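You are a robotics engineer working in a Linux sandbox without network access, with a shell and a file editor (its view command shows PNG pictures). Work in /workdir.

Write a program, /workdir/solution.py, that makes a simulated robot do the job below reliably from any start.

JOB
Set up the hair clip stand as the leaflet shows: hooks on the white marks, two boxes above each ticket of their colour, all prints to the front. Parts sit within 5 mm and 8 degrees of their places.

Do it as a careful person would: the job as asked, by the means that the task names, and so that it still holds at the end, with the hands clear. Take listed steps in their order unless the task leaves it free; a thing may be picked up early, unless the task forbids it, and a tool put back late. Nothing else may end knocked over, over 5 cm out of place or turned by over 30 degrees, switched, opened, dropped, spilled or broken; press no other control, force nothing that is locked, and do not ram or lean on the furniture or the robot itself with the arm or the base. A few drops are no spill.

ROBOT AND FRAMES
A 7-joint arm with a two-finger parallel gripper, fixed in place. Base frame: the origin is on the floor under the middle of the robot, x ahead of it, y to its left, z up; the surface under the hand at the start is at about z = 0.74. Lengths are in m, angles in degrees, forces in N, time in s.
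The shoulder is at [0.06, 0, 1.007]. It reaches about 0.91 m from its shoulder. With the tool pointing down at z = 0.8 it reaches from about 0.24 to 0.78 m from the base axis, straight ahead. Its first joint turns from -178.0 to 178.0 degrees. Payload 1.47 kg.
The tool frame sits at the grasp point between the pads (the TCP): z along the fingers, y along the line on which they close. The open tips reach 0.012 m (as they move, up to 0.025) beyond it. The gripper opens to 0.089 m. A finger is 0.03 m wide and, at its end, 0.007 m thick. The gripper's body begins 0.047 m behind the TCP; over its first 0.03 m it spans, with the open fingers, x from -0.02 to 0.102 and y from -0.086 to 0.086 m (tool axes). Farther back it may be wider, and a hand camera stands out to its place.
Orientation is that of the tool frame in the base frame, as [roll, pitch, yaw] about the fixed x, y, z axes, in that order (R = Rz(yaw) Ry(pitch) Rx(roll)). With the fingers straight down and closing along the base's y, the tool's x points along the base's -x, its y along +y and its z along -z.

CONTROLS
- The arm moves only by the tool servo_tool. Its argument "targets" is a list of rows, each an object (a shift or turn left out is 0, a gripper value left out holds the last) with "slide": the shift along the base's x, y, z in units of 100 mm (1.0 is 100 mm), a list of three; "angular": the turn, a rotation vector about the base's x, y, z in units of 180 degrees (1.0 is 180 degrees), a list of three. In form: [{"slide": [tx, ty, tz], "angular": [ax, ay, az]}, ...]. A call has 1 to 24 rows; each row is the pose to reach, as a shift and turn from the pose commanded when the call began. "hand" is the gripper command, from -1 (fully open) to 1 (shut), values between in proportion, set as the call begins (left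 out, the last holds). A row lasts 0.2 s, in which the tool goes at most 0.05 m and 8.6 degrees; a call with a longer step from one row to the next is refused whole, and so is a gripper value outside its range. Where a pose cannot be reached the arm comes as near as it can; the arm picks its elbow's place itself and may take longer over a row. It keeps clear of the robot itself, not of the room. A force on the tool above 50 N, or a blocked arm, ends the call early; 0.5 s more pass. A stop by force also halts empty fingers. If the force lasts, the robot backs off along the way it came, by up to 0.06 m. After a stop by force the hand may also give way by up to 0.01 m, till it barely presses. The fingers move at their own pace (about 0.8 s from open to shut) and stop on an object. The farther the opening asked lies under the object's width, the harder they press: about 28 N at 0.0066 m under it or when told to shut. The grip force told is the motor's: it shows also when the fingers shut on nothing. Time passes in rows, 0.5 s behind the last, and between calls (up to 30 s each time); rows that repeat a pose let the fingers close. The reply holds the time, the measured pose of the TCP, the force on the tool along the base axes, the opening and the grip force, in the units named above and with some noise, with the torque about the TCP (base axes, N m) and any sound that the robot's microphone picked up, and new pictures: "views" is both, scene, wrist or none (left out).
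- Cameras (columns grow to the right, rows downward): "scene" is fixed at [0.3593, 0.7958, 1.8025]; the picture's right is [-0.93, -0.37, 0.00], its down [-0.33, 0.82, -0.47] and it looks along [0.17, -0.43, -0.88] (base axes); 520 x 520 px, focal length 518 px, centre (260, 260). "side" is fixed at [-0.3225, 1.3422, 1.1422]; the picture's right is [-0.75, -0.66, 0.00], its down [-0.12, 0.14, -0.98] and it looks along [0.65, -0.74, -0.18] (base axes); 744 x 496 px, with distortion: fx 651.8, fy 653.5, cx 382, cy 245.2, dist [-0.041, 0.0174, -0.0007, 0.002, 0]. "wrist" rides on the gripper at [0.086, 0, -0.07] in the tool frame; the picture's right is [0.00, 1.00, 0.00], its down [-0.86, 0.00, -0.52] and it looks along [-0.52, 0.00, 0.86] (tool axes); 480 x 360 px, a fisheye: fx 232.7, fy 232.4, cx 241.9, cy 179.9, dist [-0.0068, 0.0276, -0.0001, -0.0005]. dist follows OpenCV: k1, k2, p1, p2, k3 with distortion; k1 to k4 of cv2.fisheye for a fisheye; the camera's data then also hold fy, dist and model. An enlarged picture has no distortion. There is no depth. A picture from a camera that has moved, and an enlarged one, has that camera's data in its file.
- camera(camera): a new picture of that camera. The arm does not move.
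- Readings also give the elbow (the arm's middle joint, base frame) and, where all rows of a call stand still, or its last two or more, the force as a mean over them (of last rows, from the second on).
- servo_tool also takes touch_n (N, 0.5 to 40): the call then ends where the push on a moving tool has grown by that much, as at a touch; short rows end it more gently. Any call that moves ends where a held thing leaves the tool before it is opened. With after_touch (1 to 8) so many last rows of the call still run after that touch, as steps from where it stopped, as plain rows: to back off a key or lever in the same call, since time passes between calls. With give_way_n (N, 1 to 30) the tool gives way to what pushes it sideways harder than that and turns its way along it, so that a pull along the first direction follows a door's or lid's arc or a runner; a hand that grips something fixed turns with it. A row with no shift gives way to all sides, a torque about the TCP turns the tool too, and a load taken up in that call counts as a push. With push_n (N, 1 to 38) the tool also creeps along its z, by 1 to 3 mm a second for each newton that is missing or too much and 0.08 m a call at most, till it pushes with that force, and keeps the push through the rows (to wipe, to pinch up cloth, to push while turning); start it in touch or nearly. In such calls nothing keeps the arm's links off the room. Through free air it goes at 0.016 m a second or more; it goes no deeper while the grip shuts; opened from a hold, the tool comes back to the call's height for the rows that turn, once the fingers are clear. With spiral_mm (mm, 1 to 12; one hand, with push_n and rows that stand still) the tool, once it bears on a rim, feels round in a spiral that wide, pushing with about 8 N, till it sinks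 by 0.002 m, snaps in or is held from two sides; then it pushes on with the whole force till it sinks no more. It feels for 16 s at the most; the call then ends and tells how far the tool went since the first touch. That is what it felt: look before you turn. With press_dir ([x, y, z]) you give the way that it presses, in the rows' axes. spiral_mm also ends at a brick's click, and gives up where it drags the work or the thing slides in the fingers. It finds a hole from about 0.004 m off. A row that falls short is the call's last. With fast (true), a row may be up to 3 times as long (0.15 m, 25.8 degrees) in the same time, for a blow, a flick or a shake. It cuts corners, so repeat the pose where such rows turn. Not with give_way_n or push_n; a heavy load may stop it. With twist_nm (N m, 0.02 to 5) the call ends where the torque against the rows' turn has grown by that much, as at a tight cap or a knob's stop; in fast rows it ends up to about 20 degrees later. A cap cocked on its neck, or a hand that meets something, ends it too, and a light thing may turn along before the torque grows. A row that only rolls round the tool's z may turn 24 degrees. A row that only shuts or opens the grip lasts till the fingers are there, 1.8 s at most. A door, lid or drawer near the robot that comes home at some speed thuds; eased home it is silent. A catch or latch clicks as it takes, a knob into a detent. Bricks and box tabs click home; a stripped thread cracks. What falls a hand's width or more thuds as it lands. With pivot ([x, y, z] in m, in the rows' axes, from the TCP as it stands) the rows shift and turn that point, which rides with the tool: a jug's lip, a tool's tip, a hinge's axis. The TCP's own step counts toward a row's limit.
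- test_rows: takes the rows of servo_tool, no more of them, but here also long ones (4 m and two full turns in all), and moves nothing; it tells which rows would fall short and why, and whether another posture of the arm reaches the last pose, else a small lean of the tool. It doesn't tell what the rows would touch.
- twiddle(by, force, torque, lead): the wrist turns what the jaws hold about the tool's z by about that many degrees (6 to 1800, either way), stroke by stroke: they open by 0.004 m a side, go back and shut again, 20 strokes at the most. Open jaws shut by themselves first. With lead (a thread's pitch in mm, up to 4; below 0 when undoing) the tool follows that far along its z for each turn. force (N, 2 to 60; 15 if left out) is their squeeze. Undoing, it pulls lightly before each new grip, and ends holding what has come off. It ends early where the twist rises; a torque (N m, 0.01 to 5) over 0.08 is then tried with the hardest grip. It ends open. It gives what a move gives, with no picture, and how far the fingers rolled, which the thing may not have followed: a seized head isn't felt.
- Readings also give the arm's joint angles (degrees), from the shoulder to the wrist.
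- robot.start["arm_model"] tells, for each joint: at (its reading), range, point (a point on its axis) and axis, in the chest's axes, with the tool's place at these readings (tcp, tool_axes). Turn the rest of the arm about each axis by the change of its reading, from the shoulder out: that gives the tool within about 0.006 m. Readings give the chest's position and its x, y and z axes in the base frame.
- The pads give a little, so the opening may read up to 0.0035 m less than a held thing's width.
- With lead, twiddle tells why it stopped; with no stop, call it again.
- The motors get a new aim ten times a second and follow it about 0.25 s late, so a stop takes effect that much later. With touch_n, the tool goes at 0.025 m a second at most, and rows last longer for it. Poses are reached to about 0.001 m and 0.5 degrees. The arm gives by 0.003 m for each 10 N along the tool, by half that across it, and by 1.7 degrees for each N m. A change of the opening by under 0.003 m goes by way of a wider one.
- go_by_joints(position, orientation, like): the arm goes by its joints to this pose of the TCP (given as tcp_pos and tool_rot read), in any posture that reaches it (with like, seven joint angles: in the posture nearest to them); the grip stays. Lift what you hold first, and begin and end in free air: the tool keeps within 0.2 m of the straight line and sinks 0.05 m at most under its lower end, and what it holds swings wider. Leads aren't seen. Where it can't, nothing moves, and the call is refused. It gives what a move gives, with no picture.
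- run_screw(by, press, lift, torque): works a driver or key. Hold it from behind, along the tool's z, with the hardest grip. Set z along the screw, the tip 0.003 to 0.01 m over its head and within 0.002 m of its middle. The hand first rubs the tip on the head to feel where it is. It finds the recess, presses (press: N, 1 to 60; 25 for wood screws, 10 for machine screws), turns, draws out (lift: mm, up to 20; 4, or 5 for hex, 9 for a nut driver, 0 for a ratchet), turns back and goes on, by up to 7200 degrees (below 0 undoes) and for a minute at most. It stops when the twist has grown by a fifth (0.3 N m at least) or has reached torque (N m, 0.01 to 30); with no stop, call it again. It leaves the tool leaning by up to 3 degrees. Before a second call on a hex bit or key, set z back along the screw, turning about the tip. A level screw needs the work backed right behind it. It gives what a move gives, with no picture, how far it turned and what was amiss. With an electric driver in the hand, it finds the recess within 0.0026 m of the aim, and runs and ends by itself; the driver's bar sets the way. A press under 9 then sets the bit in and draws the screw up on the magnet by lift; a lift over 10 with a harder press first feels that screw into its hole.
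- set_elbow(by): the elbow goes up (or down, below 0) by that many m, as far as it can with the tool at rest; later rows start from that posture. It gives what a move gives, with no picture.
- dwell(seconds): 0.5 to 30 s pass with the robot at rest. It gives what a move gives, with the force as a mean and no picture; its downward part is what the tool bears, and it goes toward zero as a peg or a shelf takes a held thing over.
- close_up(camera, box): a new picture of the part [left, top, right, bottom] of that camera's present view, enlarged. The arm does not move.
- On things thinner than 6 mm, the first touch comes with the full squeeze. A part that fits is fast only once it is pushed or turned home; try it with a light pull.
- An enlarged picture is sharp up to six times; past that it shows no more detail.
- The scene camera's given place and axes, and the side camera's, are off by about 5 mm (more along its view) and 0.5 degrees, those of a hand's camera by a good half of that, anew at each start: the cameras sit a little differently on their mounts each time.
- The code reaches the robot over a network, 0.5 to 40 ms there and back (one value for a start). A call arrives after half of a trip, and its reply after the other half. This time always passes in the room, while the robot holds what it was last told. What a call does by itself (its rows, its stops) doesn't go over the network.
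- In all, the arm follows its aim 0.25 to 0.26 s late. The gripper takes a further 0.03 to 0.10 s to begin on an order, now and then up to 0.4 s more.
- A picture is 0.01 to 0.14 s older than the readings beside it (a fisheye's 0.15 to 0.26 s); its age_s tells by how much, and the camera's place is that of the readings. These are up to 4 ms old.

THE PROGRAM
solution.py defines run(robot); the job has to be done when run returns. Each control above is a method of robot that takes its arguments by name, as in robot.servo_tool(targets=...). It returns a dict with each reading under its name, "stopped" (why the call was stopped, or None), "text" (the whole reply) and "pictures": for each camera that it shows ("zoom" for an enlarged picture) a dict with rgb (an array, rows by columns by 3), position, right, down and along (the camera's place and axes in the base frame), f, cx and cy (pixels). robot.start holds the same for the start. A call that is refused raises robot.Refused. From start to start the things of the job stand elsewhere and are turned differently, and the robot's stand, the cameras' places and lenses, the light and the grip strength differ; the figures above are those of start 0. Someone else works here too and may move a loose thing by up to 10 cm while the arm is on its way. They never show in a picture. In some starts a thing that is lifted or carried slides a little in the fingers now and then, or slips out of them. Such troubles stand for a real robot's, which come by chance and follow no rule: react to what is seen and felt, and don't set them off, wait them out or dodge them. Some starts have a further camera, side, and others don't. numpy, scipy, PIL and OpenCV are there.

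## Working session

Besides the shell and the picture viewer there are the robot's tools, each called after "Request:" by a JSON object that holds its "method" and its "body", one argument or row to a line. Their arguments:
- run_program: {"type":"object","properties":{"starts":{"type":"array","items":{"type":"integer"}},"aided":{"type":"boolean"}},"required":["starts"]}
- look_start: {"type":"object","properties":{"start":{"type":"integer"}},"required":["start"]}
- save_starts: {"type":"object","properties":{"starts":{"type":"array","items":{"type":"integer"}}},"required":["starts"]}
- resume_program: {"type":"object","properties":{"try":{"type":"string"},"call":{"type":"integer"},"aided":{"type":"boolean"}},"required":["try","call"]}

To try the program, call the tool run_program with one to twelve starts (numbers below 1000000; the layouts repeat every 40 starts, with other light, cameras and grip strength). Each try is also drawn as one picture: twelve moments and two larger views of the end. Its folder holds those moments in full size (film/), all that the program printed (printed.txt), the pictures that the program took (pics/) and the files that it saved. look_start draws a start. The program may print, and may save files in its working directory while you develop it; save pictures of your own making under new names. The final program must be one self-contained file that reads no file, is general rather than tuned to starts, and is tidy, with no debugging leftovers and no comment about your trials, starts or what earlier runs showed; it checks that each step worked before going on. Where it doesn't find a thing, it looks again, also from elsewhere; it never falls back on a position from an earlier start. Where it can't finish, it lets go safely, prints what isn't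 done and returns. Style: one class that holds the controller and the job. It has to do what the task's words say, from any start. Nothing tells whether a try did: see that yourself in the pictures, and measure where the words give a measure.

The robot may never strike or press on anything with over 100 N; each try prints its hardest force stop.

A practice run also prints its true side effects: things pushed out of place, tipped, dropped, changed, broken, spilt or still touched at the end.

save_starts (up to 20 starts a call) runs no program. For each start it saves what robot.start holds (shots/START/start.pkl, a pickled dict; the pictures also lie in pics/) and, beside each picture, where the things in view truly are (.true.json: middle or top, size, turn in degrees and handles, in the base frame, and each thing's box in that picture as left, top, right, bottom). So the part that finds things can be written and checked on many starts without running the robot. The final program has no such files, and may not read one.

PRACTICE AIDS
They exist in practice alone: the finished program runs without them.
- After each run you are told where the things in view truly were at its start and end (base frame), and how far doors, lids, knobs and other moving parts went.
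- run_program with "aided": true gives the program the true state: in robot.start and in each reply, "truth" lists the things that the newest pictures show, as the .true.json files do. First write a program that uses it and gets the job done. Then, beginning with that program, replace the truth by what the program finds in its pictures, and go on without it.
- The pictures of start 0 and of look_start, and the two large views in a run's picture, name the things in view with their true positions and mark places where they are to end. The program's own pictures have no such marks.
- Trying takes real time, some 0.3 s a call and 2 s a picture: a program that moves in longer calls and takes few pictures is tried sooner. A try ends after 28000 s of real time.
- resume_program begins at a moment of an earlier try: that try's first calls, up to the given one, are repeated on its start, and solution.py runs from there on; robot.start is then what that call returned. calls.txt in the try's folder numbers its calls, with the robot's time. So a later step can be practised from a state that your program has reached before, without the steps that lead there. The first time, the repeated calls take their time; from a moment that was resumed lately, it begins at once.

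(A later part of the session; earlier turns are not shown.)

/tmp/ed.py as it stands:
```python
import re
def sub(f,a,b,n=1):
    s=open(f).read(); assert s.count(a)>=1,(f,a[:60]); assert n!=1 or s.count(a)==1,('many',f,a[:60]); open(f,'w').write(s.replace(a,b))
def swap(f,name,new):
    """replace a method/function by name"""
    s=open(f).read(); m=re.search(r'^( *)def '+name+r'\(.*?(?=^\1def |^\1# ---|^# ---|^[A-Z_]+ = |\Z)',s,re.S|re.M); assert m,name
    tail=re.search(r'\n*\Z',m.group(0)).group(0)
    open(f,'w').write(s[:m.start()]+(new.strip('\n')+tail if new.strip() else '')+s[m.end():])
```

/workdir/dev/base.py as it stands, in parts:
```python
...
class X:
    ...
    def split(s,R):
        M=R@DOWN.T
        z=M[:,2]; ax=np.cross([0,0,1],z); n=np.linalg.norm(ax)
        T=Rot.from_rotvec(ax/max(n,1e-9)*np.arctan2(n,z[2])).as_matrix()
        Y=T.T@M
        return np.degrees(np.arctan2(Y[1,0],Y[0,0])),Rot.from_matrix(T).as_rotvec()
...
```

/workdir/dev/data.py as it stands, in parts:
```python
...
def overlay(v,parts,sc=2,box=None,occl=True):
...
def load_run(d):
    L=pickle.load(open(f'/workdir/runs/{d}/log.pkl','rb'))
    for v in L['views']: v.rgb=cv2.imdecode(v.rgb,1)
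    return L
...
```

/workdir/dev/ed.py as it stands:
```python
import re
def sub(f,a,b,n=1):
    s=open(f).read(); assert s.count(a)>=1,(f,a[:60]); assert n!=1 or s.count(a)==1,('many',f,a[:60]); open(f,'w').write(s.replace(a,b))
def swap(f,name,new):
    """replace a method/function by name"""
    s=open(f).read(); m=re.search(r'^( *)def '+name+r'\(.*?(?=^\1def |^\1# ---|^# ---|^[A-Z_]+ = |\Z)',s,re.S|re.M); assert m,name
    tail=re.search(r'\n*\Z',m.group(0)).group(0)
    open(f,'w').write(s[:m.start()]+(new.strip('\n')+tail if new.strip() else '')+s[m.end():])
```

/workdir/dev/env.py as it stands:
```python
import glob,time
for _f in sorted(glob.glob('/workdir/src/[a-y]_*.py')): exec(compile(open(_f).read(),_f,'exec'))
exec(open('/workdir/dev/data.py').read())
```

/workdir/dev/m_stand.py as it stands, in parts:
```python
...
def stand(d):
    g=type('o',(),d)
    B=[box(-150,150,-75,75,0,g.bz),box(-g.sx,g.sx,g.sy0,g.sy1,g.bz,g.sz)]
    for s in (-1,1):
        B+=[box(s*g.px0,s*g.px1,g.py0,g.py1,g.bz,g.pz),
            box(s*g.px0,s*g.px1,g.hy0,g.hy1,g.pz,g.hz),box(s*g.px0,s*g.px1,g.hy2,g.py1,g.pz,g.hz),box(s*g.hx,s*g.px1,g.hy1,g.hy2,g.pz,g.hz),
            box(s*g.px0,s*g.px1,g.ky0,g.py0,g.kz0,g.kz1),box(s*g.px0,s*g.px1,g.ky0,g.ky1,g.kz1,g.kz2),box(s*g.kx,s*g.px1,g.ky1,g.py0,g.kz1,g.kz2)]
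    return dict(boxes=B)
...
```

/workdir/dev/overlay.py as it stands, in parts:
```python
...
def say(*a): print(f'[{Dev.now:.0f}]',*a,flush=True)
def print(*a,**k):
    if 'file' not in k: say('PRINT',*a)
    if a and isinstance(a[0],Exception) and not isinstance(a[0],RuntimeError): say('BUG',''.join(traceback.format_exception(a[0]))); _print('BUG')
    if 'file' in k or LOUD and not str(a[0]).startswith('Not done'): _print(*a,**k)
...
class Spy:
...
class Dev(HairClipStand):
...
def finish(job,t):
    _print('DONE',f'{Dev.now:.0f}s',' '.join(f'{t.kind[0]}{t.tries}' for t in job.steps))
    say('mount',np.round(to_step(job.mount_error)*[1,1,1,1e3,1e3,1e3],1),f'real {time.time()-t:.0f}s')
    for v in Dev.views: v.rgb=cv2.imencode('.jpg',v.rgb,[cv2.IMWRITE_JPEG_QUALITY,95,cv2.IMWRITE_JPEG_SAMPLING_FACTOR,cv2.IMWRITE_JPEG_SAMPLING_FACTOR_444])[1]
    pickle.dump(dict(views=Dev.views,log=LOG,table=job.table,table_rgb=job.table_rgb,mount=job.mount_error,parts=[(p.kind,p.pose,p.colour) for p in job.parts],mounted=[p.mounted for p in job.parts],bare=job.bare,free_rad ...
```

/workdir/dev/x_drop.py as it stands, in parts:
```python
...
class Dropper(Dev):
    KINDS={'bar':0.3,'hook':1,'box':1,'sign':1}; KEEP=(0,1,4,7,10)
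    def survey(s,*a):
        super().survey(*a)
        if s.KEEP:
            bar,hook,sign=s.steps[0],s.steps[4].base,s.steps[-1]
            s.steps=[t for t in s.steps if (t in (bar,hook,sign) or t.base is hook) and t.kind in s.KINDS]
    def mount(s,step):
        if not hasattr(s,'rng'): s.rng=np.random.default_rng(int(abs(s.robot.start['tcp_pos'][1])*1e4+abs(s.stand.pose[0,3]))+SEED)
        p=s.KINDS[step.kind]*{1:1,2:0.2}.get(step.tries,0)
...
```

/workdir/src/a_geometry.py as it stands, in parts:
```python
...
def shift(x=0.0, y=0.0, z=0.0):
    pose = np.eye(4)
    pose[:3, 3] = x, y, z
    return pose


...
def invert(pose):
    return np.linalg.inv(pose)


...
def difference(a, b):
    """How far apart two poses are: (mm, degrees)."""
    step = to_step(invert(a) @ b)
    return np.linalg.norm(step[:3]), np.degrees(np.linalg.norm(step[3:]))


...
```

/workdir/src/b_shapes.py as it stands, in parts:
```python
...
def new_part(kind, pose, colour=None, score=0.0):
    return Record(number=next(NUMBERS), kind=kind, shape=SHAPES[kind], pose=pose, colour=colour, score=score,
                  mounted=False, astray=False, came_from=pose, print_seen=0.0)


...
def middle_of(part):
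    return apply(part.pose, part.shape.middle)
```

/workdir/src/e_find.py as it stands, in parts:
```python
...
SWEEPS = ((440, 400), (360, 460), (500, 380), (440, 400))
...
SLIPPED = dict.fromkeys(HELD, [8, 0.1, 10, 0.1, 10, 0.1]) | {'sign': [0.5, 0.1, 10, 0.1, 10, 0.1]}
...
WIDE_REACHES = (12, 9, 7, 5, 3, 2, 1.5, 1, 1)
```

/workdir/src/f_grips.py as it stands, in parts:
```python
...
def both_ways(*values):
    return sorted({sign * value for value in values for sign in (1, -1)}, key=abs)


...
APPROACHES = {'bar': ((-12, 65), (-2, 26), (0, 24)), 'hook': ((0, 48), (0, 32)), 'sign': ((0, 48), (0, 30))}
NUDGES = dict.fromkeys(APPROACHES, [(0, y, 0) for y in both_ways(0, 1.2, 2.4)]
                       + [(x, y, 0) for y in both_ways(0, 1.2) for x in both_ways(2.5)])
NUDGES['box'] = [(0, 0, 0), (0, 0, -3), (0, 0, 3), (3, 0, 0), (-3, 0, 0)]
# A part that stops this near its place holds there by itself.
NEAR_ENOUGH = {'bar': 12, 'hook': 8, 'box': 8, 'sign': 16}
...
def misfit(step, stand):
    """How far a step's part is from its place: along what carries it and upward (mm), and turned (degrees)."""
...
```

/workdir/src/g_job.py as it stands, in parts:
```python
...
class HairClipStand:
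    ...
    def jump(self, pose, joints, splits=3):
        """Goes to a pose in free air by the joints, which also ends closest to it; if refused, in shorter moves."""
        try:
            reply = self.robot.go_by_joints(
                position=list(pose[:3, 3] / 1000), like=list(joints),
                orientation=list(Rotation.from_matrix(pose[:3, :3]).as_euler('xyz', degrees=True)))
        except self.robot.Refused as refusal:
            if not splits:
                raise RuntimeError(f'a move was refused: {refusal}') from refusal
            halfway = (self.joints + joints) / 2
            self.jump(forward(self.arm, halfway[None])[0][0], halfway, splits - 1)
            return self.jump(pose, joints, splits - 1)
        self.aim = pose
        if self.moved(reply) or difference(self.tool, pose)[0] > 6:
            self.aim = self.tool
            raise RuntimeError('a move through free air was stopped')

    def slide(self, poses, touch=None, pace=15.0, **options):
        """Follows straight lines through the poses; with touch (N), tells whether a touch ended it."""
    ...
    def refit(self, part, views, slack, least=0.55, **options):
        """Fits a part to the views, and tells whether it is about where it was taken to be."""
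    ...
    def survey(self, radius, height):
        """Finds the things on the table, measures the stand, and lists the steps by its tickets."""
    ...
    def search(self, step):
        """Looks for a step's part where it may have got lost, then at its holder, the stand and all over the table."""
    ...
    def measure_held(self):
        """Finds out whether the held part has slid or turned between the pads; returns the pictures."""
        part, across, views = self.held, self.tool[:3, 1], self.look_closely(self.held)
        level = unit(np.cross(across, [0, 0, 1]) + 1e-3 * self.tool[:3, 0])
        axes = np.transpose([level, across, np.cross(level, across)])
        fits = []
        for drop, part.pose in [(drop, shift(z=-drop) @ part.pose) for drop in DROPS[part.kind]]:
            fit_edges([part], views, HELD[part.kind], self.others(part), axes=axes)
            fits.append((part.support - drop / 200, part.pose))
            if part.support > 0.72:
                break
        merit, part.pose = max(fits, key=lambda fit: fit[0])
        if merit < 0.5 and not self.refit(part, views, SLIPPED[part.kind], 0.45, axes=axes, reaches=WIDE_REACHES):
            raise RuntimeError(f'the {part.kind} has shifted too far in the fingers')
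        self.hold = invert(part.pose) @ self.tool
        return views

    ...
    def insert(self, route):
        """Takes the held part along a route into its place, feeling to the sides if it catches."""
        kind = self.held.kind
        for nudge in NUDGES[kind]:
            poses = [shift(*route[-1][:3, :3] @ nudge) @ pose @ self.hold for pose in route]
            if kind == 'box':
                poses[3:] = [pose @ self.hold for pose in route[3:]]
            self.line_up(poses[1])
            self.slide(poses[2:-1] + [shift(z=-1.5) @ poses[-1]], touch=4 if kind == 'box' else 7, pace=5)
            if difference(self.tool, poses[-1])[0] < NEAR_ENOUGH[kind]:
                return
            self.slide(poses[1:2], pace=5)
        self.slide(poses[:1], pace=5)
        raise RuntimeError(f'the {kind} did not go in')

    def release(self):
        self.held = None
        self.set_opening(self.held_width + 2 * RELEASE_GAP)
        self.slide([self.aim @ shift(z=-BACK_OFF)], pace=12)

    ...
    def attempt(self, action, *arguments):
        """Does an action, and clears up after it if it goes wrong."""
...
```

```bash
cd /workdir; python3 - <<'E'
exec(open('/workdir/dev/ed.py').read())
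sub('src/g_job.py',"""        except self.robot.Refused as refusal:
            if not splits:
                raise RuntimeError(f'a move was refused: {refusal}') from refusal
""","""        except self.robot.Refused:
            if not splits:
                return self.slide([pose])
""")
sub('src/g_job.py','''"""Goes to a pose in free air by the joints, which also ends closest to it; if refused, in shorter moves."""''',
'''"""Goes to a pose in free air by the joints; if refused, in shorter moves, and the shortest in a line."""''')
E
awk -F'[][]' '$2>=700' runs/034_start21/trace.txt | grep -v "found box\|stopped\|STATE" | cut -c1-175 | head -56
```

```text
[705] found no sign
[705] fallen sign [540.5  68.  864.5] [-45.7 -46.7 129.3] s=0.88/265 c=0.77 ERR [ 0.1 -0.6  0.1] y129 t61 v 134 3
[727] found no sign
[727] fallen sign [540.6  68.  864.5] [-45.7 -46.6 129.3] s=0.88/643 c=0.77 ERR [ 0.1 -0.7  0.1] y129 t61 v 134 7
[727]   print sign 1.79
[727] == hover sign [540.6  68.  864.5] [-45.7 -46.6 129.3] s=0.88/643 call 403
[739]   fit sign [540.   68.3 864.5] [-45.7 -46.6 129.4] s=0.99/83 d [ 0.4  0.5 -0.1] [ 0.1 -0.1  0.1] v [141, 142] ERR [ 0.5 -0.2 -0. ] y129 t61
[739] plan cost 10.1 [-53.   0.  74.] [-0.34  0.   -0.94] [-20.   5.   0. 133.  62.  53.  12.]
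[741]   trim [ 1.   0.7 -0.1] [-0.3 -0.5 -0.2]
[742]   slide free end-goal [-0.1  1.5  0.1] F [-0.1  0.6  0.2] T [ 0.01 -0.    0.03]
[744]   trim [-1.5 -0.1  0.1] [ 0.2 -0.6  0.9]
[746]   grip 3.7 F [-0.1, -0.3, 0.3]
[748]   slide free end-goal [-0.8 -0.4 -0.4] F [-0.7 -0.1 -0. ] T [0.04 0.04 0.02]
[753]   fit sign [ 478.1  155.8 1149.5] [ 0.1 -0.  92.5] s=0.48/21 d [ 0.  0. -0.] [-0. -0. -0.] v [143, 144] ERR [-0.2 -0.1  0.5] y93 t0
[753]   fit sign [ 478.1  155.8 1156.5] [ 0.1  7.9 92.5] s=0.95/21 d [-4.3  0.   7.3] [-0.   7.9 -0.1] v [143, 144] ERR [-1.3 -0.1  7.4] y93 t0
[753]   fit stand [533.7 157.1 849.8] [ 0.   0.1 92.4] s=0.86/200 d [-0.7 -0.3 -0. ] [ 0. -0. -0.] v [143] ERR [-0.9 -0.7 -0.2] y92 t0
[755]   fit sign [ 478.8  154.9 1019.1] [-0.1 -0.1 92.4] s=0.57/21 d [-0.  -0.1  0. ] [-0.  -0.   0.1] v [145, 146] ERR [-2.1  0.2  7.1] y92 t8
[755]   fit stand [533.3 157.9 849.8] [ 0.   0.1 92.5] s=0.95/259 d [0.9 0.4 0. ] [0. 0. 0.] v [145, 146] ERR [-0.1 -0.3 -0.2] y92 t0
[757]   trim [0.1 0.4 0.6] [-0.1  0.2  0.1]
[758]   slide touch end-goal [-0.  -0.1 24.3] F [0.  0.4 0.5] T [0.   0.01 0.  ]
[762]   slide touch end-goal [ 0.6 -0.1 22.1] F [ 0.1 -0.5  0. ] T [0.01 0.1  0.01]
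[765]   slide touch end-goal [-0.  -0.2 22.1] F [0.4 0.3 0.7] T [ 0.07  0.07 -0.05]
[768]   slide touch end-goal [ 0.6 -1.2 22. ] F [ 0.2 -0.  -0.2] T [-0.01  0.06 -0.  ]
[771]   slide touch end-goal [ 0.3 -0.1 22.4] F [ 0.5  2.1 -0.2] T [ 0.1  -0.02 -0.07]
[774]   slide touch end-goal [ 0.2 -0.5 22.3] F [ 1.  -0.   0.4] T [0.04 0.06 0.  ]
[778]   slide touch end-goal [ 1.9 -0.5 19.9] F [1.7 0.4 0.7] T [-0.   -0.08 -0.04]
[781]   trim [ 0.6 -0.7 -0. ] [-0.5 -0.7  0.3]
[783]   slide touch end-goal [-0.2 -0.3 16.1] F [-2.7  0.7  0.2] T [-0.02  0.11 -0.03]
[795]   inspect v 147 stand 0.80 ba -0.8 0.5 2.2 s86 | ho 0.6 0.4 3.9 s77 | bo -2.5 0.7 1.2 s88 | bo -3.6 0.3 1.6 s87 | si 1.0 0.4 0.4 s95
[795]    errs [-0.2 -0.   0.5] y-88 t2 [-0.3 -0.3  1.7] y92 t4 [ 0.3 -0.9  0.6] y92 t1 [-0.1 -1.1  0.6] y93 t2 [-0.4 -0.4  0.5] y92 t0
[795] == ADJUST box
[795] == hover box/purple [567.1 159.9 854.6] [-1.1  1.3 92.3] s=0.87/910 call 461
[800]   fit box/purple [566.7 159.8 854.6] [-1.1  1.3 92.6] s=0.85/316 d [-0.1  0.3  0. ] [-0.  -0.   0.2] v [153, 154] ERR [-0.2 -0.7  0.6] y93 t2
[800] plan cost 1.6 [-0. -9. 67.] [ 0.  0. -1.] [ 18.  14.   0. 105.  -2.  60.  17.]
[803]   slide free end-goal [-0.1  0.4 -0.1] F [0.5 0.8 0. ] T [ 0.02 -0.02 -0.02]
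[804]   grip 54.9 F [0.6, -0.2, -0.7]
[806]   slide free end-goal [-0.3  0.1 -0.1] F [0.2 0.1 0.6] T [ 0.02 -0.02 -0.02]
[806]   slide free end-goal [-0.   0.3 -0. ] F [-0.5  0.5 -0.7] T [-0.04 -0.02 -0.  ]
[810]   slide free end-goal [0.1 0.3 1.1] F [-0.5 -0.4  0.2] T [-0.01 -0.05  0.03]
[821]   inspect v 155 stand 0.80 ba -0.8 0.5 2.2 s86 | ho 0.6 0.3 3.8 s81 | bo -2.5 0.6 1.3 s86 | bo -0.4 0.2 0.8 s88 | si 1.0 0.3 0.4 s96
[821]    errs [-0.1 -0.   0.6] y-88 t2 [-0.2 -0.2  1.7] y92 t4 [ 0.5 -0.9  0.5] y92 t1 [-0.4 -0.7  0.5] y93 t1 [-0.3 -0.4  0.4] y92 t0
[821] mount [-0.6 -1.6 -2.7 -0.7 -1.8 -2.7] real 1128s
```

```bash
cd /workdir; cat > /tmp/q.py <<'E'
exec(open('/workdir/dev/env.py').read())
L=load_run('034_start21'); V=L['views']
E_=[e for e in L['log'] if e[0]=='fit' and e[1][0]==143 and e[2][0][0]=='sign']
ims=[]
for e in E_[:2]:
    p=new_part(*e[2][0])
    for n,c in zip(e[1],e[4]): V[n].camera=c
    ims.append(overlay(V[143],[p],1))
ims.append(cv2.resize(V[144].rgb[...,::-1],(360,360)))
cv2.imwrite('/workdir/v/a.png',np.hstack(ims))
E
python3 /tmp/q.py; grep -n "^HELD\|^SLIPPED\|^DROPS\|^LEAST_SEEN\|^SURE" -A2 src/e_find.py | cut -c1-170; grep -h "fit sign" runs/0[23]*/trace.txt | awk '$0 ~ /1[01][0-9][0-9]\.[0-9 ]\]/' | sed 's/.* s=//; s/ d .*//' | cut -d/ -f2 | sort -n | uniq -c | awk '{printf "%s:%s ",$2,$1}'
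```

```text
203:SURE = {'bar': (0.67, 1.05), 'hook': (0.63, 1.3), 'box': (0.62, 1.3), 'sign': (0.78, 1.3)}
204:LEAST_SEEN = 110
205-
206-# From how far a kind of part is looked for; a long one that has fallen may stand on end.
--
220:HELD = {'bar': [3, 0.1, 5, 0.1, 3, 0.1], 'hook': [0.3, 0.1, 5, 0.1, 0.2, 0.1], 'box': [0.3, 0.1, 5, 0.1, 0.2, 0.1],
221-        'sign': [0.02, 0.1, 0.02, 0.1, 0.02, 0.1]}
222:SLIPPED = dict.fromkeys(HELD, [8, 0.1, 10, 0.1, 10, 0.1]) | {'sign': [0.5, 0.1, 10, 0.1, 10, 0.1]}
223:DROPS = {'bar': (0, 5, 10), 'hook': (0, 5, 10), 'box': (0, 5, 10, 15, 20, 25), 'sign': (0,)}
224-WIDE_REACHES = (12, 9, 7, 5, 3, 2, 1.5, 1, 1)
225-
21:3 30:12 32:12 50:2 55:4 65:2 70:1 80:1 84:1 
```

View /workdir/v/a.png

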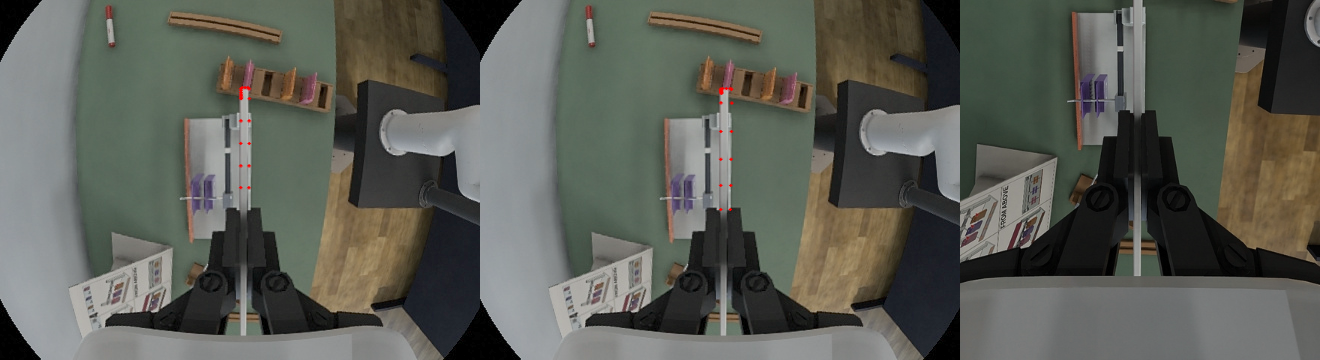

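```bash
cd /workdir; python3 - <<'E'
exec(open('/workdir/dev/ed.py').read())
sub('src/g_job.py',"""        if merit < 0.5 and not self.refit(part, views, SLIPPED[part.kind], 0.45, axes=axes, reaches=WIDE_REACHES):
""","""        slipped = merit < (0.25 if part.kind == 'sign' else 0.5)  # a held sign shows little but its edge
        if slipped and not self.refit(part, views, SLIPPED[part.kind], 0.45, axes=axes, reaches=WIDE_REACHES):
""")
E
sed -i "s/KINDS={'bar':0.3,'hook':1,'box':1,'sign':1}; KEEP=(0,1,4,7,10)/KINDS={'bar':0.7,'hook':1,'box':1,'sign':1}; KEEP=(0,1,4,7,10)/; s/SEED=0/SEED=5/" dev/x_drop.py; ./build.sh dev/x_drop.py
```

```text
(no output)
```

Request:
{"method": "run_program", "body": {
  "starts": [57,63,74,47],
  "aided": true
}}

```text
start 57: the program ran to its end; ended at 846 s after 388 calls; force stops 0; side effects: peg hook on the floor; picture: runs/036_start57/film.png
truly, at the start (base frame, m): peg stand middle [0.441, 0.291, 0.85], turned 0.0 degrees; hook bar middle [0.417, 0.673, 0.751], turned -6.0 degrees; header sign middle [0.423, -0.163, 0.775], turned 162.0 degrees; bar hook middle [0.254, 0.471, 0.761], turned -15.0 degrees; hair clip box middle [0.395, 0.033, 0.794], turned -91.0 degrees; hair clip box middle [0.527, 0.031, 0.794], turned -91.0 degrees; bar hook middle [0.341, 0.434, 0.773], turned 9.0 degrees; hair clip box middle [0.351, 0.034, 0.794], turned -91.0 degrees; hair clip box middle [0.483, 0.031, 0.794], turned -91.0 degrees; bar hook middle [0.395, 0.443, 0.773], turned 9.0 degrees; hair clip box middle [0.439, 0.032, 0.794], turned -91.0 degrees; hair clip box middle [0.571, 0.03, 0.794], turned -91.0 degrees; slotted carton middle [0.461, 0.032, 0.756], turned -91.0 degrees; hook holder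 middle [0.336, 0.464, 0.762], turned 9.0 degrees
truly, at the end (base frame, m): peg stand middle [0.441, 0.291, 0.85], turned 0.0 degrees; hook bar middle [0.442, 0.321, 0.901], turned 0.0 degrees; header sign middle [0.442, 0.346, 0.971], turned 0.0 degrees; bar hook middle [0.183, 0.188, 0.008], turned -30.0 degrees; hair clip box middle [0.395, 0.033, 0.794], turned -91.0 degrees; hair clip box middle [0.527, 0.031, 0.794], turned -92.0 degrees; bar hook middle [0.341, 0.434, 0.773], turned 9.0 degrees; hair clip box middle [0.351, 0.034, 0.794], turned -91.0 degrees; hair clip box middle [0.483, 0.031, 0.794], turned -91.0 degrees; bar hook middle [0.395, 0.443, 0.773], turned 9.0 degrees; hair clip box middle [0.439, 0.032, 0.794], turned -91.0 degrees; hair clip box middle [0.571, 0.03, 0.794], turned -91.0 degrees; slotted carton middle [0.461, 0.032, 0.756], turned -91.0 degrees; hook holder middle [0.336, 0.464, 0.762], turned 9.0 degrees; leaflet middle [0.749, 0.518, 0.873], turned -85.0 degrees
GAVE UP hook over the purple ticket
GAVE UP rear purple box
GAVE UP front purple box
DONE 846s b3 h6 b6 b6 s3

start 63: the program ran to its end; ended at 840 s after 378 calls; force stops 0; side effects: none; picture: runs/036_start63/film.png
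truly, at the start (base frame, m): peg stand middle [0.478, 0.326, 0.85], turned 179.0 degrees; hook bar middle [0.491, 0.644, 0.751], turned 180.0 degrees; header sign middle [0.553, 0.0, 0.775], turned 161.0 degrees; bar hook middle [0.341, 0.52, 0.773], turned 14.0 degrees; hair clip box middle [0.37, 0.161, 0.794], turned -98.0 degrees; hair clip box middle [0.501, 0.144, 0.794], turned -98.0 degrees; bar hook middle [0.394, 0.533, 0.773], turned 14.0 degrees; hair clip box middle [0.327, 0.167, 0.794], turned -98.0 degrees; hair clip box middle [0.458, 0.15, 0.794], turned -98.0 degrees; bar hook middle [0.484, 0.555, 0.753], turned 84.0 degrees; hair clip box middle [0.414, 0.156, 0.794], turned -98.0 degrees; hair clip box middle [0.545, 0.138, 0.794], turned -98.0 degrees; slotted carton middle [0.436, 0.153, 0.756], turned -98.0 degrees
truly, at the end (base frame, m): peg stand middle [0.478, 0.326, 0.85], turned 179.0 degrees; hook bar middle [0.477, 0.295, 0.901], turned 179.0 degrees; header sign middle [0.54, -0.04, 0.753], turned 161.0 degrees; bar hook middle [0.337, 0.519, 0.773], turned 13.0 degrees; hair clip box middle [0.37, 0.161, 0.794], turned -98.0 degrees; hair clip box middle [0.501, 0.144, 0.794], turned -98.0 degrees; bar hook middle [0.378, 0.529, 0.773], turned 13.0 degrees; hair clip box middle [0.327, 0.167, 0.794], turned -98.0 degrees; hair clip box middle [0.458, 0.15, 0.794], turned -98.0 degrees; bar hook middle [0.335, 0.527, 0.778], turned -80.0 degrees; hair clip box middle [0.414, 0.156, 0.794], turned -98.0 degrees; hair clip box middle [0.545, 0.138, 0.794], turned -98.0 degrees; slotted carton middle [0.436, 0.153, 0.756], turned -98.0 degrees; hook holder middle [0.384, 0.561, 0.762], turned 13.0 degrees
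GAVE UP hook over the purple ticket
GAVE UP rear purple box
GAVE UP front purple box
GAVE UP sign
DONE 840s b2 h6 b6 b6 s6

start 74: the program ran to its end; ended at 689 s after 409 calls; force stops 0; side effects: none; picture: runs/036_start74/film.png
truly, at the start (base frame, m): peg stand middle [0.32, -0.481, 0.85], turned -122.0 degrees; hook bar middle [0.42, -0.249, 0.751], turned 7.0 degrees; header sign middle [-0.088, -0.471, 0.775], turned 92.0 degrees; bar hook middle [0.531, -0.378, 0.773], turned -80.0 degrees; hair clip box middle [0.083, -0.325, 0.794], turned 161.0 degrees; hair clip box middle [0.041, -0.45, 0.794], turned 161.0 degrees; bar hook middle [0.54, -0.432, 0.773], turned -80.0 degrees; hair clip box middle [0.097, -0.283, 0.794], turned 161.0 degrees; hair clip box middle [0.055, -0.408, 0.794], turned 161.0 degrees; bar hook middle [0.529, -0.488, 0.752], turned -64.0 degrees; hair clip box middle [0.069, -0.367, 0.794], turned 161.0 degrees; hair clip box middle [0.027, -0.492, 0.794], turned 161.0 degrees; hook holder middle [0.57, -0.427, 0.762], turned -80.0 degrees
truly, at the end (base frame, m): peg stand middle [0.32, -0.481, 0.85], turned -122.0 degrees; hook bar middle [0.345, -0.498, 0.901], turned -122.0 degrees; header sign middle [0.366, -0.511, 0.971], turned -123.0 degrees; bar hook middle [0.531, -0.378, 0.773], turned -80.0 degrees; hair clip box middle [0.083, -0.325, 0.794], turned 161.0 degrees; hair clip box middle [0.041, -0.45, 0.794], turned 161.0 degrees; bar hook middle [0.312, -0.475, 0.898], turned -122.0 degrees; hair clip box middle [0.312, -0.475, 0.853], turned -122.0 degrees; hair clip box middle [0.295, -0.464, 0.854], turned -122.0 degrees; bar hook middle [0.529, -0.488, 0.752], turned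 -64.0 degrees; hair clip box middle [0.069, -0.367, 0.794], turned 161.0 degrees; hair clip box middle [0.027, -0.492, 0.794], turned 161.0 degrees; slotted carton middle [0.062, -0.388, 0.756], turned 161.0 degrees; hook holder middle [0.57, -0.427, 0.762], turned -80.0 degrees
solution.py:1279: UserWarning: Gimbal lock detected. Setting third angle to zero since it is not possible to uniquely determine all angles.
  self.jump(pose, joints)
solution.py:1158: UserWarning: Gimbal lock detected. Setting third angle to zero since it is not possible to uniquely determine all angles.
  self.jump(pose, joints)
DONE 689s b2 h2 b2 b2 s2

start 47: the program ran to its end; ended at 928 s after 573 calls; force stops 0; side effects: none; picture: runs/036_start47/film.png
truly, at the start (base frame, m): peg stand middle [0.605, 0.298, 0.85], turned -6.0 degrees; hook bar middle [0.411, 0.615, 0.751], turned 2.0 degrees; header sign middle [0.469, -0.149, 0.775], turned -171.0 degrees; bar hook middle [0.376, 0.507, 0.773], turned -28.0 degrees; hair clip box middle [0.49, 0.011, 0.794], turned -99.0 degrees; hair clip box middle [0.62, -0.011, 0.794], turned -99.0 degrees; bar hook middle [0.425, 0.482, 0.773], turned -28.0 degrees; hair clip box middle [0.446, 0.018, 0.794], turned -99.0 degrees; hair clip box middle [0.577, -0.003, 0.794], turned -99.0 degrees; bar hook middle [0.473, 0.456, 0.773], turned -28.0 degrees; hair clip box middle [0.533, 0.004, 0.794], turned -99.0 degrees; hair clip box middle [0.663, -0.018, 0.794], turned -99.0 degrees
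truly, at the end (base frame, m): peg stand middle [0.605, 0.298, 0.85], turned -6.0 degrees; hook bar middle [0.607, 0.328, 0.901], turned 174.0 degrees; header sign middle [0.621, 0.352, 0.869], turned -5.0 degrees; bar hook middle [0.376, 0.507, 0.773], turned -28.0 degrees; hair clip box middle [0.489, 0.011, 0.794], turned -99.0 degrees; hair clip box middle [0.619, -0.01, 0.794], turned -99.0 degrees; bar hook middle [0.424, 0.481, 0.773], turned -28.0 degrees; hair clip box middle [0.603, 0.289, 0.853], turned -5.0 degrees; hair clip box middle [0.602, 0.267, 0.854], turned -5.0 degrees; bar hook middle [0.603, 0.288, 0.898], turned -6.0 degrees; hair clip box middle [0.533, 0.004, 0.794], turned -99.0 degrees; hair clip box middle [0.663, -0.018, 0.794], turned -99.0 degrees; slotted carton middle [0.554, 0.0, 0.756], turned -99.0 degrees; hook holder middle [0.439, 0.508, 0.762], turned -28.0 degrees
solution.py:1279: UserWarning: Gimbal lock detected. Setting third angle to zero since it is not possible to uniquely determine all angles.
  self.jump(pose, joints)
solution.py:1158: UserWarning: Gimbal lock detected. Setting third angle to zero since it is not possible to uniquely determine all angles.
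  self.jump(pose, joints)
GAVE UP sign
DONE 928s b3 h2 b2 b3 s6
```

```bash
cd /workdir; for r in 57 63; do echo == $r; grep -E "DROP|PRINT|fallen|REGRIP|DRAG|GAVE|TRUTH new|stopped" runs/036_start$r/trace.txt | grep -v "fallen no\|Not done" | cut -c1-140 | awk -v r=$r 'r==63 || /DROP|TRUTH/' | head -48; done; echo; awk '/DROP sign/{f=1} f' runs/036_start47/trace.txt | grep -E "DROP|PRINT|fallen|REGRIP|DRAG|GAVE|TRUTH new|stopped" | cut -c1-140 | head
```

```text
== 57
[100] DROP bar lift 0.94
[100]   TRUTH new hook bar [0.415, 0.669, 0.744] -8.0 90
[171]   TRUTH new hook bar [0.392, 0.719, 0.744] -9.0 90
[248]   TRUTH new hook bar [0.385, 0.675, 0.744] -10.0 90
[349] DROP hook lift 0.90
[349]   TRUTH new bar hook [0.171, 0.209, 0.027] 81.0 52
[349]   TRUTH new bar hook [0.183, 0.188, 0.008] -30.0 90
[725] DROP sign stage 0 0.50 at [ 111. -213.  258.]
[725]   TRUTH new header sign [0.551, 0.084, 0.799] -100.0 12
== 63
[106] DROP bar stage 0 0.30 at [ -42. -240.  207.]
[106]   TRUTH new hook bar [0.513, 0.549, 0.768] -165.0 9
[106]   TRUTH new bar hook [0.475, 0.544, 0.754] 68.0 14
[109] PRINT the bar slipped out of the fingers
[122] fallen bar [512.  548.8 770. ] [-174.5   -7.  -165. ] s=0.86/771 c=0.42 ERR [ 1.2 -0.1 -1.8] y-165 t9 v 21 3
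[144] fallen bar [511.7 549.2 769.4] [-176.2   -7.3 -165. ] s=0.84/1905 c=0.42 ERR [ 1.3  0.4 -1.2] y-165 t9 v 21 7
[207] DROP hook stage 0 0.29 at [ -24. -179.  164.]
[207]   TRUTH new bar hook [0.353, 0.527, 0.772] -70.0 14
[210] PRINT the hook slipped out of the fingers
[226] fallen hook [372.6 512.2 795.6] [-118.2   17.1  -77.4] s=0.71/175 c=0.66 ERR [ 11.  -32.2   0.7] y-70 t14 v 44 3
[248] fallen hook [372.8 511.  795.3] [-118.3   17.2  -79.3] s=0.47/688 c=0.66 ERR [ 11.6 -32.5   1.2] y-70 t14 v 44 7
[270] fallen hook [678.5 534.3 812.9] [-177.4   67.4 -179. ] s=0.57/665 c=0.57 ERR [-145.7    7.8  248.5] y14 t1 v 44 7
[292] fallen hook [352.4 527.9 772.4] [-13.9   1.  -70.8] s=0.83/343 c=1.09 ERR [-1.1 -0.4  0.3] y-70 t14 v 55 3
[329] fallen hook [659.8 435.1 789.2] [-46.5  13.3 -74.7] s=0.65/249 c=0.45 ERR [157.1 121.2 204. ] y14 t1 v 62 3
[354] fallen hook [362.2 525.7 776.6] [ -8.2  -0.3 -77.1] s=0.69/402 c=0.75 ERR [3.4 7.9 5.8] y-70 t14 v 62 7
[370] PRINT the hook is not where it was
[387] fallen hook [357.7 528.6 755.7] [ 10.9   0.2 -69.6] s=0.63/390 c=0.88 ERR [  0.2   1.8 -16.9] y-70 t14 v 71 3
[405] fallen hook [355.5 527.5 760.4] [  2.9   0.3 -69.2] s=0.54/887 c=0.88 ERR [  0.5   2.  -11.7] y-70 t14 v 71 7
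[425] fallen hook [393.9 254.  753.7] [ 9.4 -2.6 88.6] s=0.51/174 c=0.59 ERR [-265.2  -59.7    2.5] y14 t1 v 78 3
[485] fallen hook [331.3 500.2 809. ] [-55.6 -48.   71. ] s=0.62/224 c=0.30 ERR [ 12.1 -31.7  25. ] y14 t1 v 78 7
[505] fallen hook [357.1 530.  753.8] [ 13.5   4.3 -68. ] s=0.75/216 c=0.58 ERR [  0.1   0.5 -18.9] y-70 t14 v 89 3
[527] fallen hook [360.3 530.9 770. ] [-12.7   0.8 -70.7] s=0.62/716 c=0.93 ERR [-1.3  8.4 -0.2] y-70 t14 v 89 7
[556] fallen hook [357.7 534.6 766.1] [-74.9 -67.5  13.1] s=0.66/397 c=0.93 ERR [-3.   9.5  4. ] y-70 t14 v 89 7
[556] == REGRIP hook [357.7 534.6 766.1] [-74.9 -67.5  13.1] s=0.66/397
[556] == DRAG hook [357.7 534.6 766.1] [-74.9 -67.5  13.1] s=0.66/397
[579] PRINT the hook is not where it was
[579]   TRUTH new bar hook [0.337, 0.519, 0.773] 13.0 1
[579]   TRUTH new bar hook [0.378, 0.529, 0.773] 12.0 1
[579]   TRUTH new bar hook [0.335, 0.528, 0.777] -80.0 21
[632] PRINT enough looks
[658] GAVE UP hook over the purple ticket
[658] GAVE UP rear purple box
[658] GAVE UP front purple box
[675] DROP sign stage 0 0.10 at [-83. 323. 140.]
[675]   TRUTH new header sign [0.54, -0.04, 0.753] 161.0 110
[677] PRINT the sign slipped out of the fingers
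[691] fallen sign [539.4 -39.9 753.9] [-110.9    0.1  160.6] s=0.96/324 c=1.23 ERR [ 0.6 -0.9 -0.2] y161 t110 v 121 3
[710] fallen sign [539.4 -40.2 753.2] [-110.8    0.   160.7] s=0.91/800 c=1.26 ERR [ 0.5 -0.4  0.3] y161 t110 v 121 7
[710] == REGRIP sign [539.4 -40.2 753.2] [-110.8    0.   160.7] s=0.91/800
[710] == DRAG sign [539.4 -40.2 753.2] [-110.8    0.   160.7] s=0.91/800
[710] PRINT there is no way to get at the sign
[741] fallen sign [539.7 -39.8 754.2] [-110.6   -0.1  160.7] s=0.96/327 c=1.18 ERR [ 0.4 -1.1 -0.6] y161 t110 v 128 3
[758] fallen sign [539.8 -39.8 753.7] [ 69.2  -0.  160.7] s=0.91/776 c=1.30 ERR [0.3 0.6 0.3] y161 t110 v 128 7
[758] == REGRIP sign [539.8 -39.8 753.7] [-110.8   -0.   160.7] s=0.91/776
[758] == DRAG sign [539.8 -39.8 753.7] [-110.8   -0.   160.7] s=0.91/776
[758] PRINT there is no way to get at the sign
[798] fallen sign [539.7 -40.2 753.9] [-110.4   -0.1  160.8] s=0.91/302 c=1.19 ERR [ 0.2 -0.9 -0. ] y161 t110 v 141 3
[815] fallen sign [539.8 -39.9 753.5] [ 69.7  -0.1 160.7] s=0.86/742 c=1.31 ERR [0.2 0.5 0.2] y161 t110 v 141 7

[760] DROP sign lift 0.47
[763] PRINT the sign slipped out of the fingers
[790] DROP sign lift 0.98
[794] PRINT the sign slipped out of the fingers
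[832]   stopped: stopped in row 7: the force on the tool changed by [-0.4, 0.8, 1.0] at [0.6089, 0.3527, 1.003] call 494
[873]   stopped: stopped in row 7: the force on the tool changed by [-0.8, -0.8, 1.5] at [0.6089, 0.3537, 1.0033] call 529
[913]   TRUTH new header sign [0.621, 0.352, 0.869] -5.0 46
[928] PRINT the sign is not on the stand
[928] GAVE UP sign
[928] PRINT Not done: the sign is not in its place.
```

```bash
cd /workdir; awk -F'[][]' '$2>=795' runs/036_start47/trace.txt | grep -v "found box\|STATE" | cut -c1-175 | head -60; awk -F'[][]' '$2>=335 && $2<=352' runs/036_start57/trace.txt | cut -c1-175
```

```text
[798]   slide free end-goal [-0.9 -0.2 -0.1] F [ 0.3  0.2 -0.5] T [-0.    0.03  0.01]
[810] found sign holder [ 470.9 -150.8  747.7] [ 0.  -0.   8.7] s=0.86/325 c=1.11 v 143 ERR [ 0.9  0.  -2.3] y9 t0
[810] found sign [ 471.  -150.9  775.3] [  -0.4    0.1 -171.1] s=0.96/203 c=0.79 v 143 ERR [-1.   0.   0.3] y-171 t0
[810]   print sign 0.78
[810] == hover sign [ 471.  -150.9  775.3] [  -0.4    0.1 -171.1] s=0.96/203 call 475
[815]   fit sign [ 470.1 -151.1  775.3] [  -0.4    0.1 -171.2] s=1.00/96 d [0.9 0.1 0. ] [ 0.   0.  -0.1] v [146, 147] ERR [-0.1  0.1  0.3] y-171 t0
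[815] plan cost 0.9 [-3.  0. 53.] [ 0.17  0.   -0.98] [-18.  11.   0. 121.  -5.  57. -24.]
[818]   slide free end-goal [-0.5 -1.3 -0.2] F [ 0.2  0.7 -0.9] T [0.04 0.01 0.01]
[819]   trim [-0.6 -1.2 -0.2] [ 0.3 -0.6 -0.3]
[820]   grip 4.1 F [0.3, 1.2, 0.7]
[827]   fit sign [ 568.5  325.4 1149.5] [-0.1 -0.1 -5.7] s=0.86/51 d [ 0. -0. -0.] [ 0. -0.  0.] v [148, 149] ERR [-0.5  0.3  0.5] y-6 t0
[827]   fit stand [606.3 297.9 849.7] [ 0.1  0.  -5.7] s=0.85/352 d [0.6 0.2 0. ] [-0.  -0.  -0.1] v [148] ERR [ 1.3  0.1 -0.3] y-6 t0
[829]   fit sign [ 611.7  352.7 1019.1] [-0.1 -0.1 -5.7] s=0.96/51 d [-0.   0.1  0. ] [ 0.  0. -0.] v [150, 151] ERR [-0.3 -0.3  0.1] y-6 t0
[829]   fit stand [606.5 297.9 849.7] [ 0.1  0.  -5.7] s=0.87/212 d [0.3 0.  0. ] [-0. -0.  0.] v [150, 151] ERR [ 1.5  0.1 -0.3] y-6 t0
[832]   stopped: stopped in row 7: the force on the tool changed by [-0.4, 0.8, 1.0] at [0.6089, 0.3527, 1.003] call 494
[832]   slide touch end-goal [ 0.6 -0.2 11.6] F [-0.5  0.8  1. ] T [ 0.03 -0.13  0.05]
[847]   inspect v 152 stand 0.79 ba -1.4 -0.5 3.1 s49 | ho -0.3 0.3 3.6 s77 | bo -2.1 0.4 1.1 s79 | bo -1.3 -0.2 2.4 s80 | si -3.2 9.7 4.1 s75
[847]    errs [ 0.2  0.1 -0.5] y174 t178 [0.8 0.2 1.7] y-6 t4 [ 0.9 -0.2  0.3] y-5 t1 [-0.  -0.3  0.2] y-5 t2 [-5.3  0.6  0.1] y-5 t4
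[847] == ADJUST sign
[847] == hover sign [607.8 353.1 980.8] [ 0.4 -4.1 -5.6] s=0.75/245 call 506
[856]   fit sign [614.6 353.  980.8] [ 0.4 -4.1 -5.5] s=0.84/152 d [ 6.8  0.6 -0.5] [0.  0.  0.1] v [158, 159] ERR [ 1.5  1.1 -0.3] y-5 t4
[856] plan cost 1.0 [-3.  0. 53.] [ 0.17  0.   -0.98] [  37.   24.    0.   74.  -10.   72. -135.]
[858]   trim [ 0.2 -0.2  0.8] [ 0.1 -0.3 -0.8]
[860]   slide free end-goal [-0.8 -0.4  0.1] F [-0.9  0.4 -0.5] T [ 0.02 -0.01 -0.04]
[862]   trim [-0.9 -0.4  0.1] [-0.2  0.1  0.4]
[863]   grip 4.1 F [-0.8, -0.1, 0.0]
[866]   fit sign [ 569.   325.2 1148.8] [-0.1  0.  -5.6] s=0.86/51 d [-0.   0.1  0. ] [ 0.   0.  -0.1] v [160, 161] ERR [-6.  -0.4 -0.2] y-6 t0
[866]   fit stand [606.3 298.  849.7] [ 0.1  0.  -5.7] s=0.84/374 d [0.7 0.2 0. ] [-0.  -0.  -0.1] v [160] ERR [ 1.3  0.2 -0.3] y-6 t0
[868]   fit sign [ 612.1  352.4 1019.2] [-0.1 -0.  -5.6] s=0.98/51 d [ 0. -0. -0.] [ 0. -0.  0.] v [162, 163] ERR [-5.9 -0.2  0.2] y-6 t0
[868]   fit stand [606.3 297.9 849.7] [ 0.1  0.  -5.7] s=0.86/214 d [ 0.  -0.1  0. ] [ 0.  0. -0.] v [162, 163] ERR [ 1.3  0.1 -0.3] y-6 t0
[871]   trim [ 0.3 -0.1  0.8] [-0.1  0.5  0.3]
[873]   stopped: stopped in row 7: the force on the tool changed by [-0.8, -0.8, 1.5] at [0.6089, 0.3537, 1.0033] call 529
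[873]   slide touch end-goal [ 0.6  0.8 11.3] F [-0.7 -0.9  1.5] T [-0.04 -0.23  0.03]
[889]   inspect v 164 stand 0.79 ba -1.4 -0.5 3.1 s49 | ho -0.4 0.4 3.3 s41 | bo -2.3 0.4 1.2 s77 | bo -1.3 -0.5 2.3 s78 | si -2.1 9.7 4.1 s73
[889]    errs [ 0.4  0.3 -0.5] y174 t178 [0.9 0.2 1.9] y-6 t4 [ 1.1 -0.2  0.6] y-5 t1 [ 0.4 -0.2  0.3] y-5 t2 [-8.8 -0.1  0.4] y-5 t4
[889] == ADJUST sign
[889] == hover sign [609.3 353.8 980.8] [ 0.5 -4.1 -5.6] s=0.73/240 call 541
[897]   fit sign [609.  354.4 980.8] [ 0.5 -4.1 -5.7] s=0.74/150 d [-0.3  0.6  0. ] [-0. -0. -0.] v [170, 171] ERR [-9.1  0.5  0.4] y-5 t4
[897] plan cost 1.0 [-3.  0. 53.] [ 0.17  0.   -0.98] [  37.   24.    0.   73.  -10.   72. -135.]
[900]   slide free end-goal [-0.7  0.  -0.4] F [-0.1  0.7 -1. ] T [-0.03  0.02 -0.  ]
[902]   trim [-0.6  0.1 -0.4] [ 0.9 -0.3 -0.4]
[903]   grip 4.0 F [-0.4, -1.4, 0.4]
[907]   fit sign [ 569.4  325.7 1149.4] [ 0.  -0.1 -5.5] s=0.92/49 d [ 0.   0.1 -0. ] [ 0.  -0.  -0.1] v [172, 173] ERR [-9.7 -0.2  0.4] y-5 t0
[907]   fit stand [606.3 298.  849.7] [ 0.1  0.  -5.6] s=0.86/359 d [ 0.4 -0.1  0. ] [-0. -0. -0.] v [172] ERR [ 1.3  0.1 -0.3] y-6 t0
[909]   fit sign [ 612.1  352.4 1018.9] [ 0.  -0.1 -5.5] s=0.98/49 d [ 0.  0. -0.] [ 0. -0. -0.] v [174, 175] ERR [-9.   0.6 -0.1] y-5 t0
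[909]   fit stand [606.4 298.  849.7] [ 0.1  0.  -5.7] s=0.86/211 d [0.1 0.  0. ] [-0.  -0.  -0.1] v [174, 175] ERR [ 1.4  0.1 -0.3] y-6 t0
[911]   trim [ 0.3 -0.3  0.6] [ 0.2 -0.3 -1. ]
[913]   slide free end-goal [-0.2 -0.3  2.8] F [-0.9  0.2  3.3] T [ 0.02 -0.43  0.03]
[913]   TRUTH new header sign [0.621, 0.352, 0.869] -5.0 46
[928] PRINT the sign is not on the stand
[928]   inspect v 176 stand 0.79 ba -1.4 -0.5 3.1 s49 | ho -0.3 0.2 4.5 s76 | bo -2.2 1.2 1.2 s36 | bo -1.3 0.9 2.3 s78
[928]    errs [ 0.4  0.  -0.5] y174 t178 [0.9 0.3 0.9] y-6 t4 [ 1.2 -0.4  0.4] y-5 t1 [ 0.3 -0.5  0.2] y-5 t2
[928] GAVE UP sign
[928] PRINT Not done: the sign is not in its place.
[928] mount [-2.1 -0.6 -3.5 -0.2  0.5  1. ] real 1231s
[338]   inspect v 50 stand 0.79 ba 0.5 0.3 2.3 s81
[338]    errs [-0.6 -0.2  0.1] y0 t0
[338] STATE 148
[338] == hover hook [253.1 471.1 761.7] [-10.9   0.3 -14.6] s=0.78/367 call 148
[343]   fit hook [253.7 470.4 761.7] [-10.9   0.3 -14.5] s=0.83/246 d [ 0.7 -0.6 -0.1] [-0.  -0.   0.2] v [56, 57] ERR [-0.1 -0.8  0.5] y-15 t10
[343] plan cost 3.4 [-0.  0. 11.] [ 0.  0. -1.] [69. 34.  0. 89. -1. 67. 84.]
[346]   slide free end-goal [-0.1 -0.7  0.3] F [-0.2 -0.1  0.6] T [ 0.01 -0.02 -0.02]
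[347]   trim [-0.1 -0.7  0.3] [-0.4  0.3  0.1]
[348]   grip 15.4 F [-0.3, -0.3, 0.9]
[349] DROP hook lift 0.90
[349]   TRUTH new bar hook [0.171, 0.209, 0.027] 81.0 52
[349]   TRUTH new bar hook [0.183, 0.188, 0.008] -30.0 90
```

```bash
cd /workdir; python3 - <<'E'
import glob,re
for f in sorted(glob.glob('runs/0[1-3]*/trace.txt')):
    if int(f[5:8])<17: continue
    L=open(f).read().split('\n'); out=[]; on=False; err=''
    for l in L:
        if '== ' in l: on='sign' in l and 'hover' in l; out+=['|']*('ADJUST sign' in l)
        if on and 'fit sign' in l and re.search(r' 10[12]\d\.?\d? ?\] \[',l): err=(re.findall(r'ERR \[([^\]]*)\]',l) or [''])[0].split()[:2]; on=2
        if on==2 and 'fit stand' in l: err2=(re.findall(r'ERR \[([^\]]*)\]',l) or [''])[0].split()[:2]; out.append('e'+','.join(f'{float(a)-float(b):.1f}' for a,b in zip(err,err2)))
        if on==2 and 'end-goal' in l: out.append(re.findall(r'end-goal \[([^\]]*)\]',l)[0].split()[2])
        if on==2 and 'inspect v' in l: out.append('si:'+','.join((re.findall(r'si ([-\d. ]*) s',l) or [''])[0].split())); on=False
    if out: print(f[5:].split('/')[0].replace('_start','/'),*out,end=' ;  ')
E
```

```text
017/24 e0.5,-1.0 1.3 si: ;  019/0 e-0.3,0.0 1.9 si:-0.6,0.1,0.2 ;  019/13 e-0.3,-0.1 18.4 19.6 9.2 si:-0.6,0.5,0.6 ;  019/2 e0.1,-1.6 1. si:0.1,0.2,0.6 ;  019/4 e0.7,0.1 1.3 si:-0.8,0.1,0.3 ;  019/5 e-35.8,-0.4 4.1 si: ;  020/1 e-2.5,0.0 0.8 si:1.2,0.4,0.7 ;  020/12 e0.3,0.1 1.4 si:-0.1,0.1,0.5 ;  020/25 e0.4,-0.1 1.3 si:0.9,0.2,0.4 ;  020/5 e0.3,-0.7 6.3 si:0.1,0.1,0.3 ;  023/11 e0.1,0.4 1.4 si:-0.8,0.3,0.6 ;  024/49 e-0.4,0.3 1.5 si:-0.3,0.4,0.5 ;  026/16 e0.5,-0.3 1.2 si:-0.1,0.2,0.6 ;  026/19 e-0.5,1.2 5.4 si:0.2,0.0,0.3 ;  026/22 e0.5,-0.3 1.5 si:-0.3,0.2,0.3 ;  026/36 e-0.5,0.5 0.8 si:-0.4,-0.1,0.3 ;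  028/24 e0.5,0.2 12.7 si:-0.1,0.2,0.5 ;  033/31 e0.2,0.5 3.2 si:-0.7,0.6,0.8 ;  033/35 e1.8,-0.2 4.3 si:-0.8,9.9,4.2 | e0.0,-0.1 1.7 si:0.2,0.1,0.4 ;  034/21 e-2.0,0.5 24.3 22.1 22.1 22. 22.4 22.3 19.9 16.1 si:1.0,0.4,0.4 ;  034/27 e-0.6,0.0 6.4 si:0.4,-0.3,0.3 ;  034/30 e0.2,-0.7 1.1 si:0.3,0.2,0.4 ;  034/35 e0.3,0.3 0.5 si:0.2,0.0,0.4 ;  036/47 e-1.8,-0.4 11.6 si:-3.2,9.7,4.1 | e-7.2,-0.3 11.3 si:-2.1,9.7,4.1 | e-10.4,0.5 2.8 si: ;  036/57 e1.8,-0.1 17.6 17.5 17.4 si:-1.3,9.8,4.2 | e-0.4,-0.2 1.3 si:0.9,0.3,0.5 ;  036/74 e-0.7,-0.4 1.3 si:0.3,0.3,0.7 ;  
```

```bash
cd /workdir; python3 - <<'E'
exec(open('/workdir/dev/ed.py').read())
sub('src/g_job.py',"""            if difference(self.tool, poses[-1])[0] < NEAR_ENOUGH[kind]:
                return
""","""            if kind in ('bar', 'sign'):
                self.rock(poses[-1])
            if difference(self.tool, poses[-1])[0] < NEAR_ENOUGH[kind]:
                return
""")
sub('src/g_job.py',"""    def release(self):
""",'''    def rock(self, seat):
        """Works a long part that has stopped short to and fro, since one end may sit on the rim of its pocket.

        Once an end meets the wall of its pocket, the other one has room.
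        """
        for along in (2.5, -2.5, 5, -5, 0):
            left = self.tool[2, 3] - seat[2, 3]
            if left < 4.5:
                break
            walled = self.slide([shift(*along * self.stand.pose[:3, 0] + [0, 0, left + 1]) @ seat], touch=2.5, pace=1.5)
            self.slide([shift(z=seat[2, 3] - 1.5 - self.aim[2, 3]) @ self.aim], touch=7, pace=4)
            if walled:
                break

    def release(self):
''')
sub('src/f_grips.py',"""NUDGES = dict.fromkeys(APPROACHES, [(0, y, 0) for y in both_ways(0, 1.2, 2.4)]
                       + [(x, y, 0) for y in both_ways(0, 1.2) for x in both_ways(2.5)])
""","""NUDGES = dict.fromkeys(APPROACHES, [(0, y, 0) for y in both_ways(0, 1.4, 2.8)])
""")
E
cat > dev/x_rock.py <<'E'

class Rocker(Dev):
    def bring(s,step):
        super().bring(step); e=s.err
        tr=[x for x in Dev.truth if NAMES.get(x['name'])==s.held.kind]
        now=(s.held.pose[:3,:3].T@(middle_of(s.held)-np.multiply(tr[0]['centre'],1000)))[0] if tr else 0
        s.held.pose=s.held.pose@shift(e[0]-now,e[1],e[2]); s.hold=invert(s.held.pose)@s.tool; say('INJECT',e)
    def run(s):
        s.survey(*SWEEPS[0])
        for step,errs in ((s.steps[0],[(3,0,0),(-5,0,0),(0,0,7)]),(s.steps[-1],[(2.5,0,0),(-3,0,0),(5.5,0,0),(-5.5,1,0),(0,0,11),(3,0,7),(0,2.5,0),(-3,-2,0)])):
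            s.step=step
            for s.err in errs:
                if step.part: step.part.mounted,step.part.astray,step.part=False,True,None
                s.attempt(s.mount,step); s.attempt(s.inspect)
                _print(step.kind,s.err,np.round(misfit(step,s.stand),1) if step.part else None,np.round(s.stand.pose[:2,3]))
                if not step.part: break
def run(robot):
    t=time.time(); job=Dev.job=Rocker(Spy(robot))
    try: job.run()
    except Exception: say(traceback.format_exc()); _print('CRASH',traceback.format_exc()[-200:])
    finish(job,t)
E
./build.sh dev/x_rock.py
```

```text
load 3.7
```

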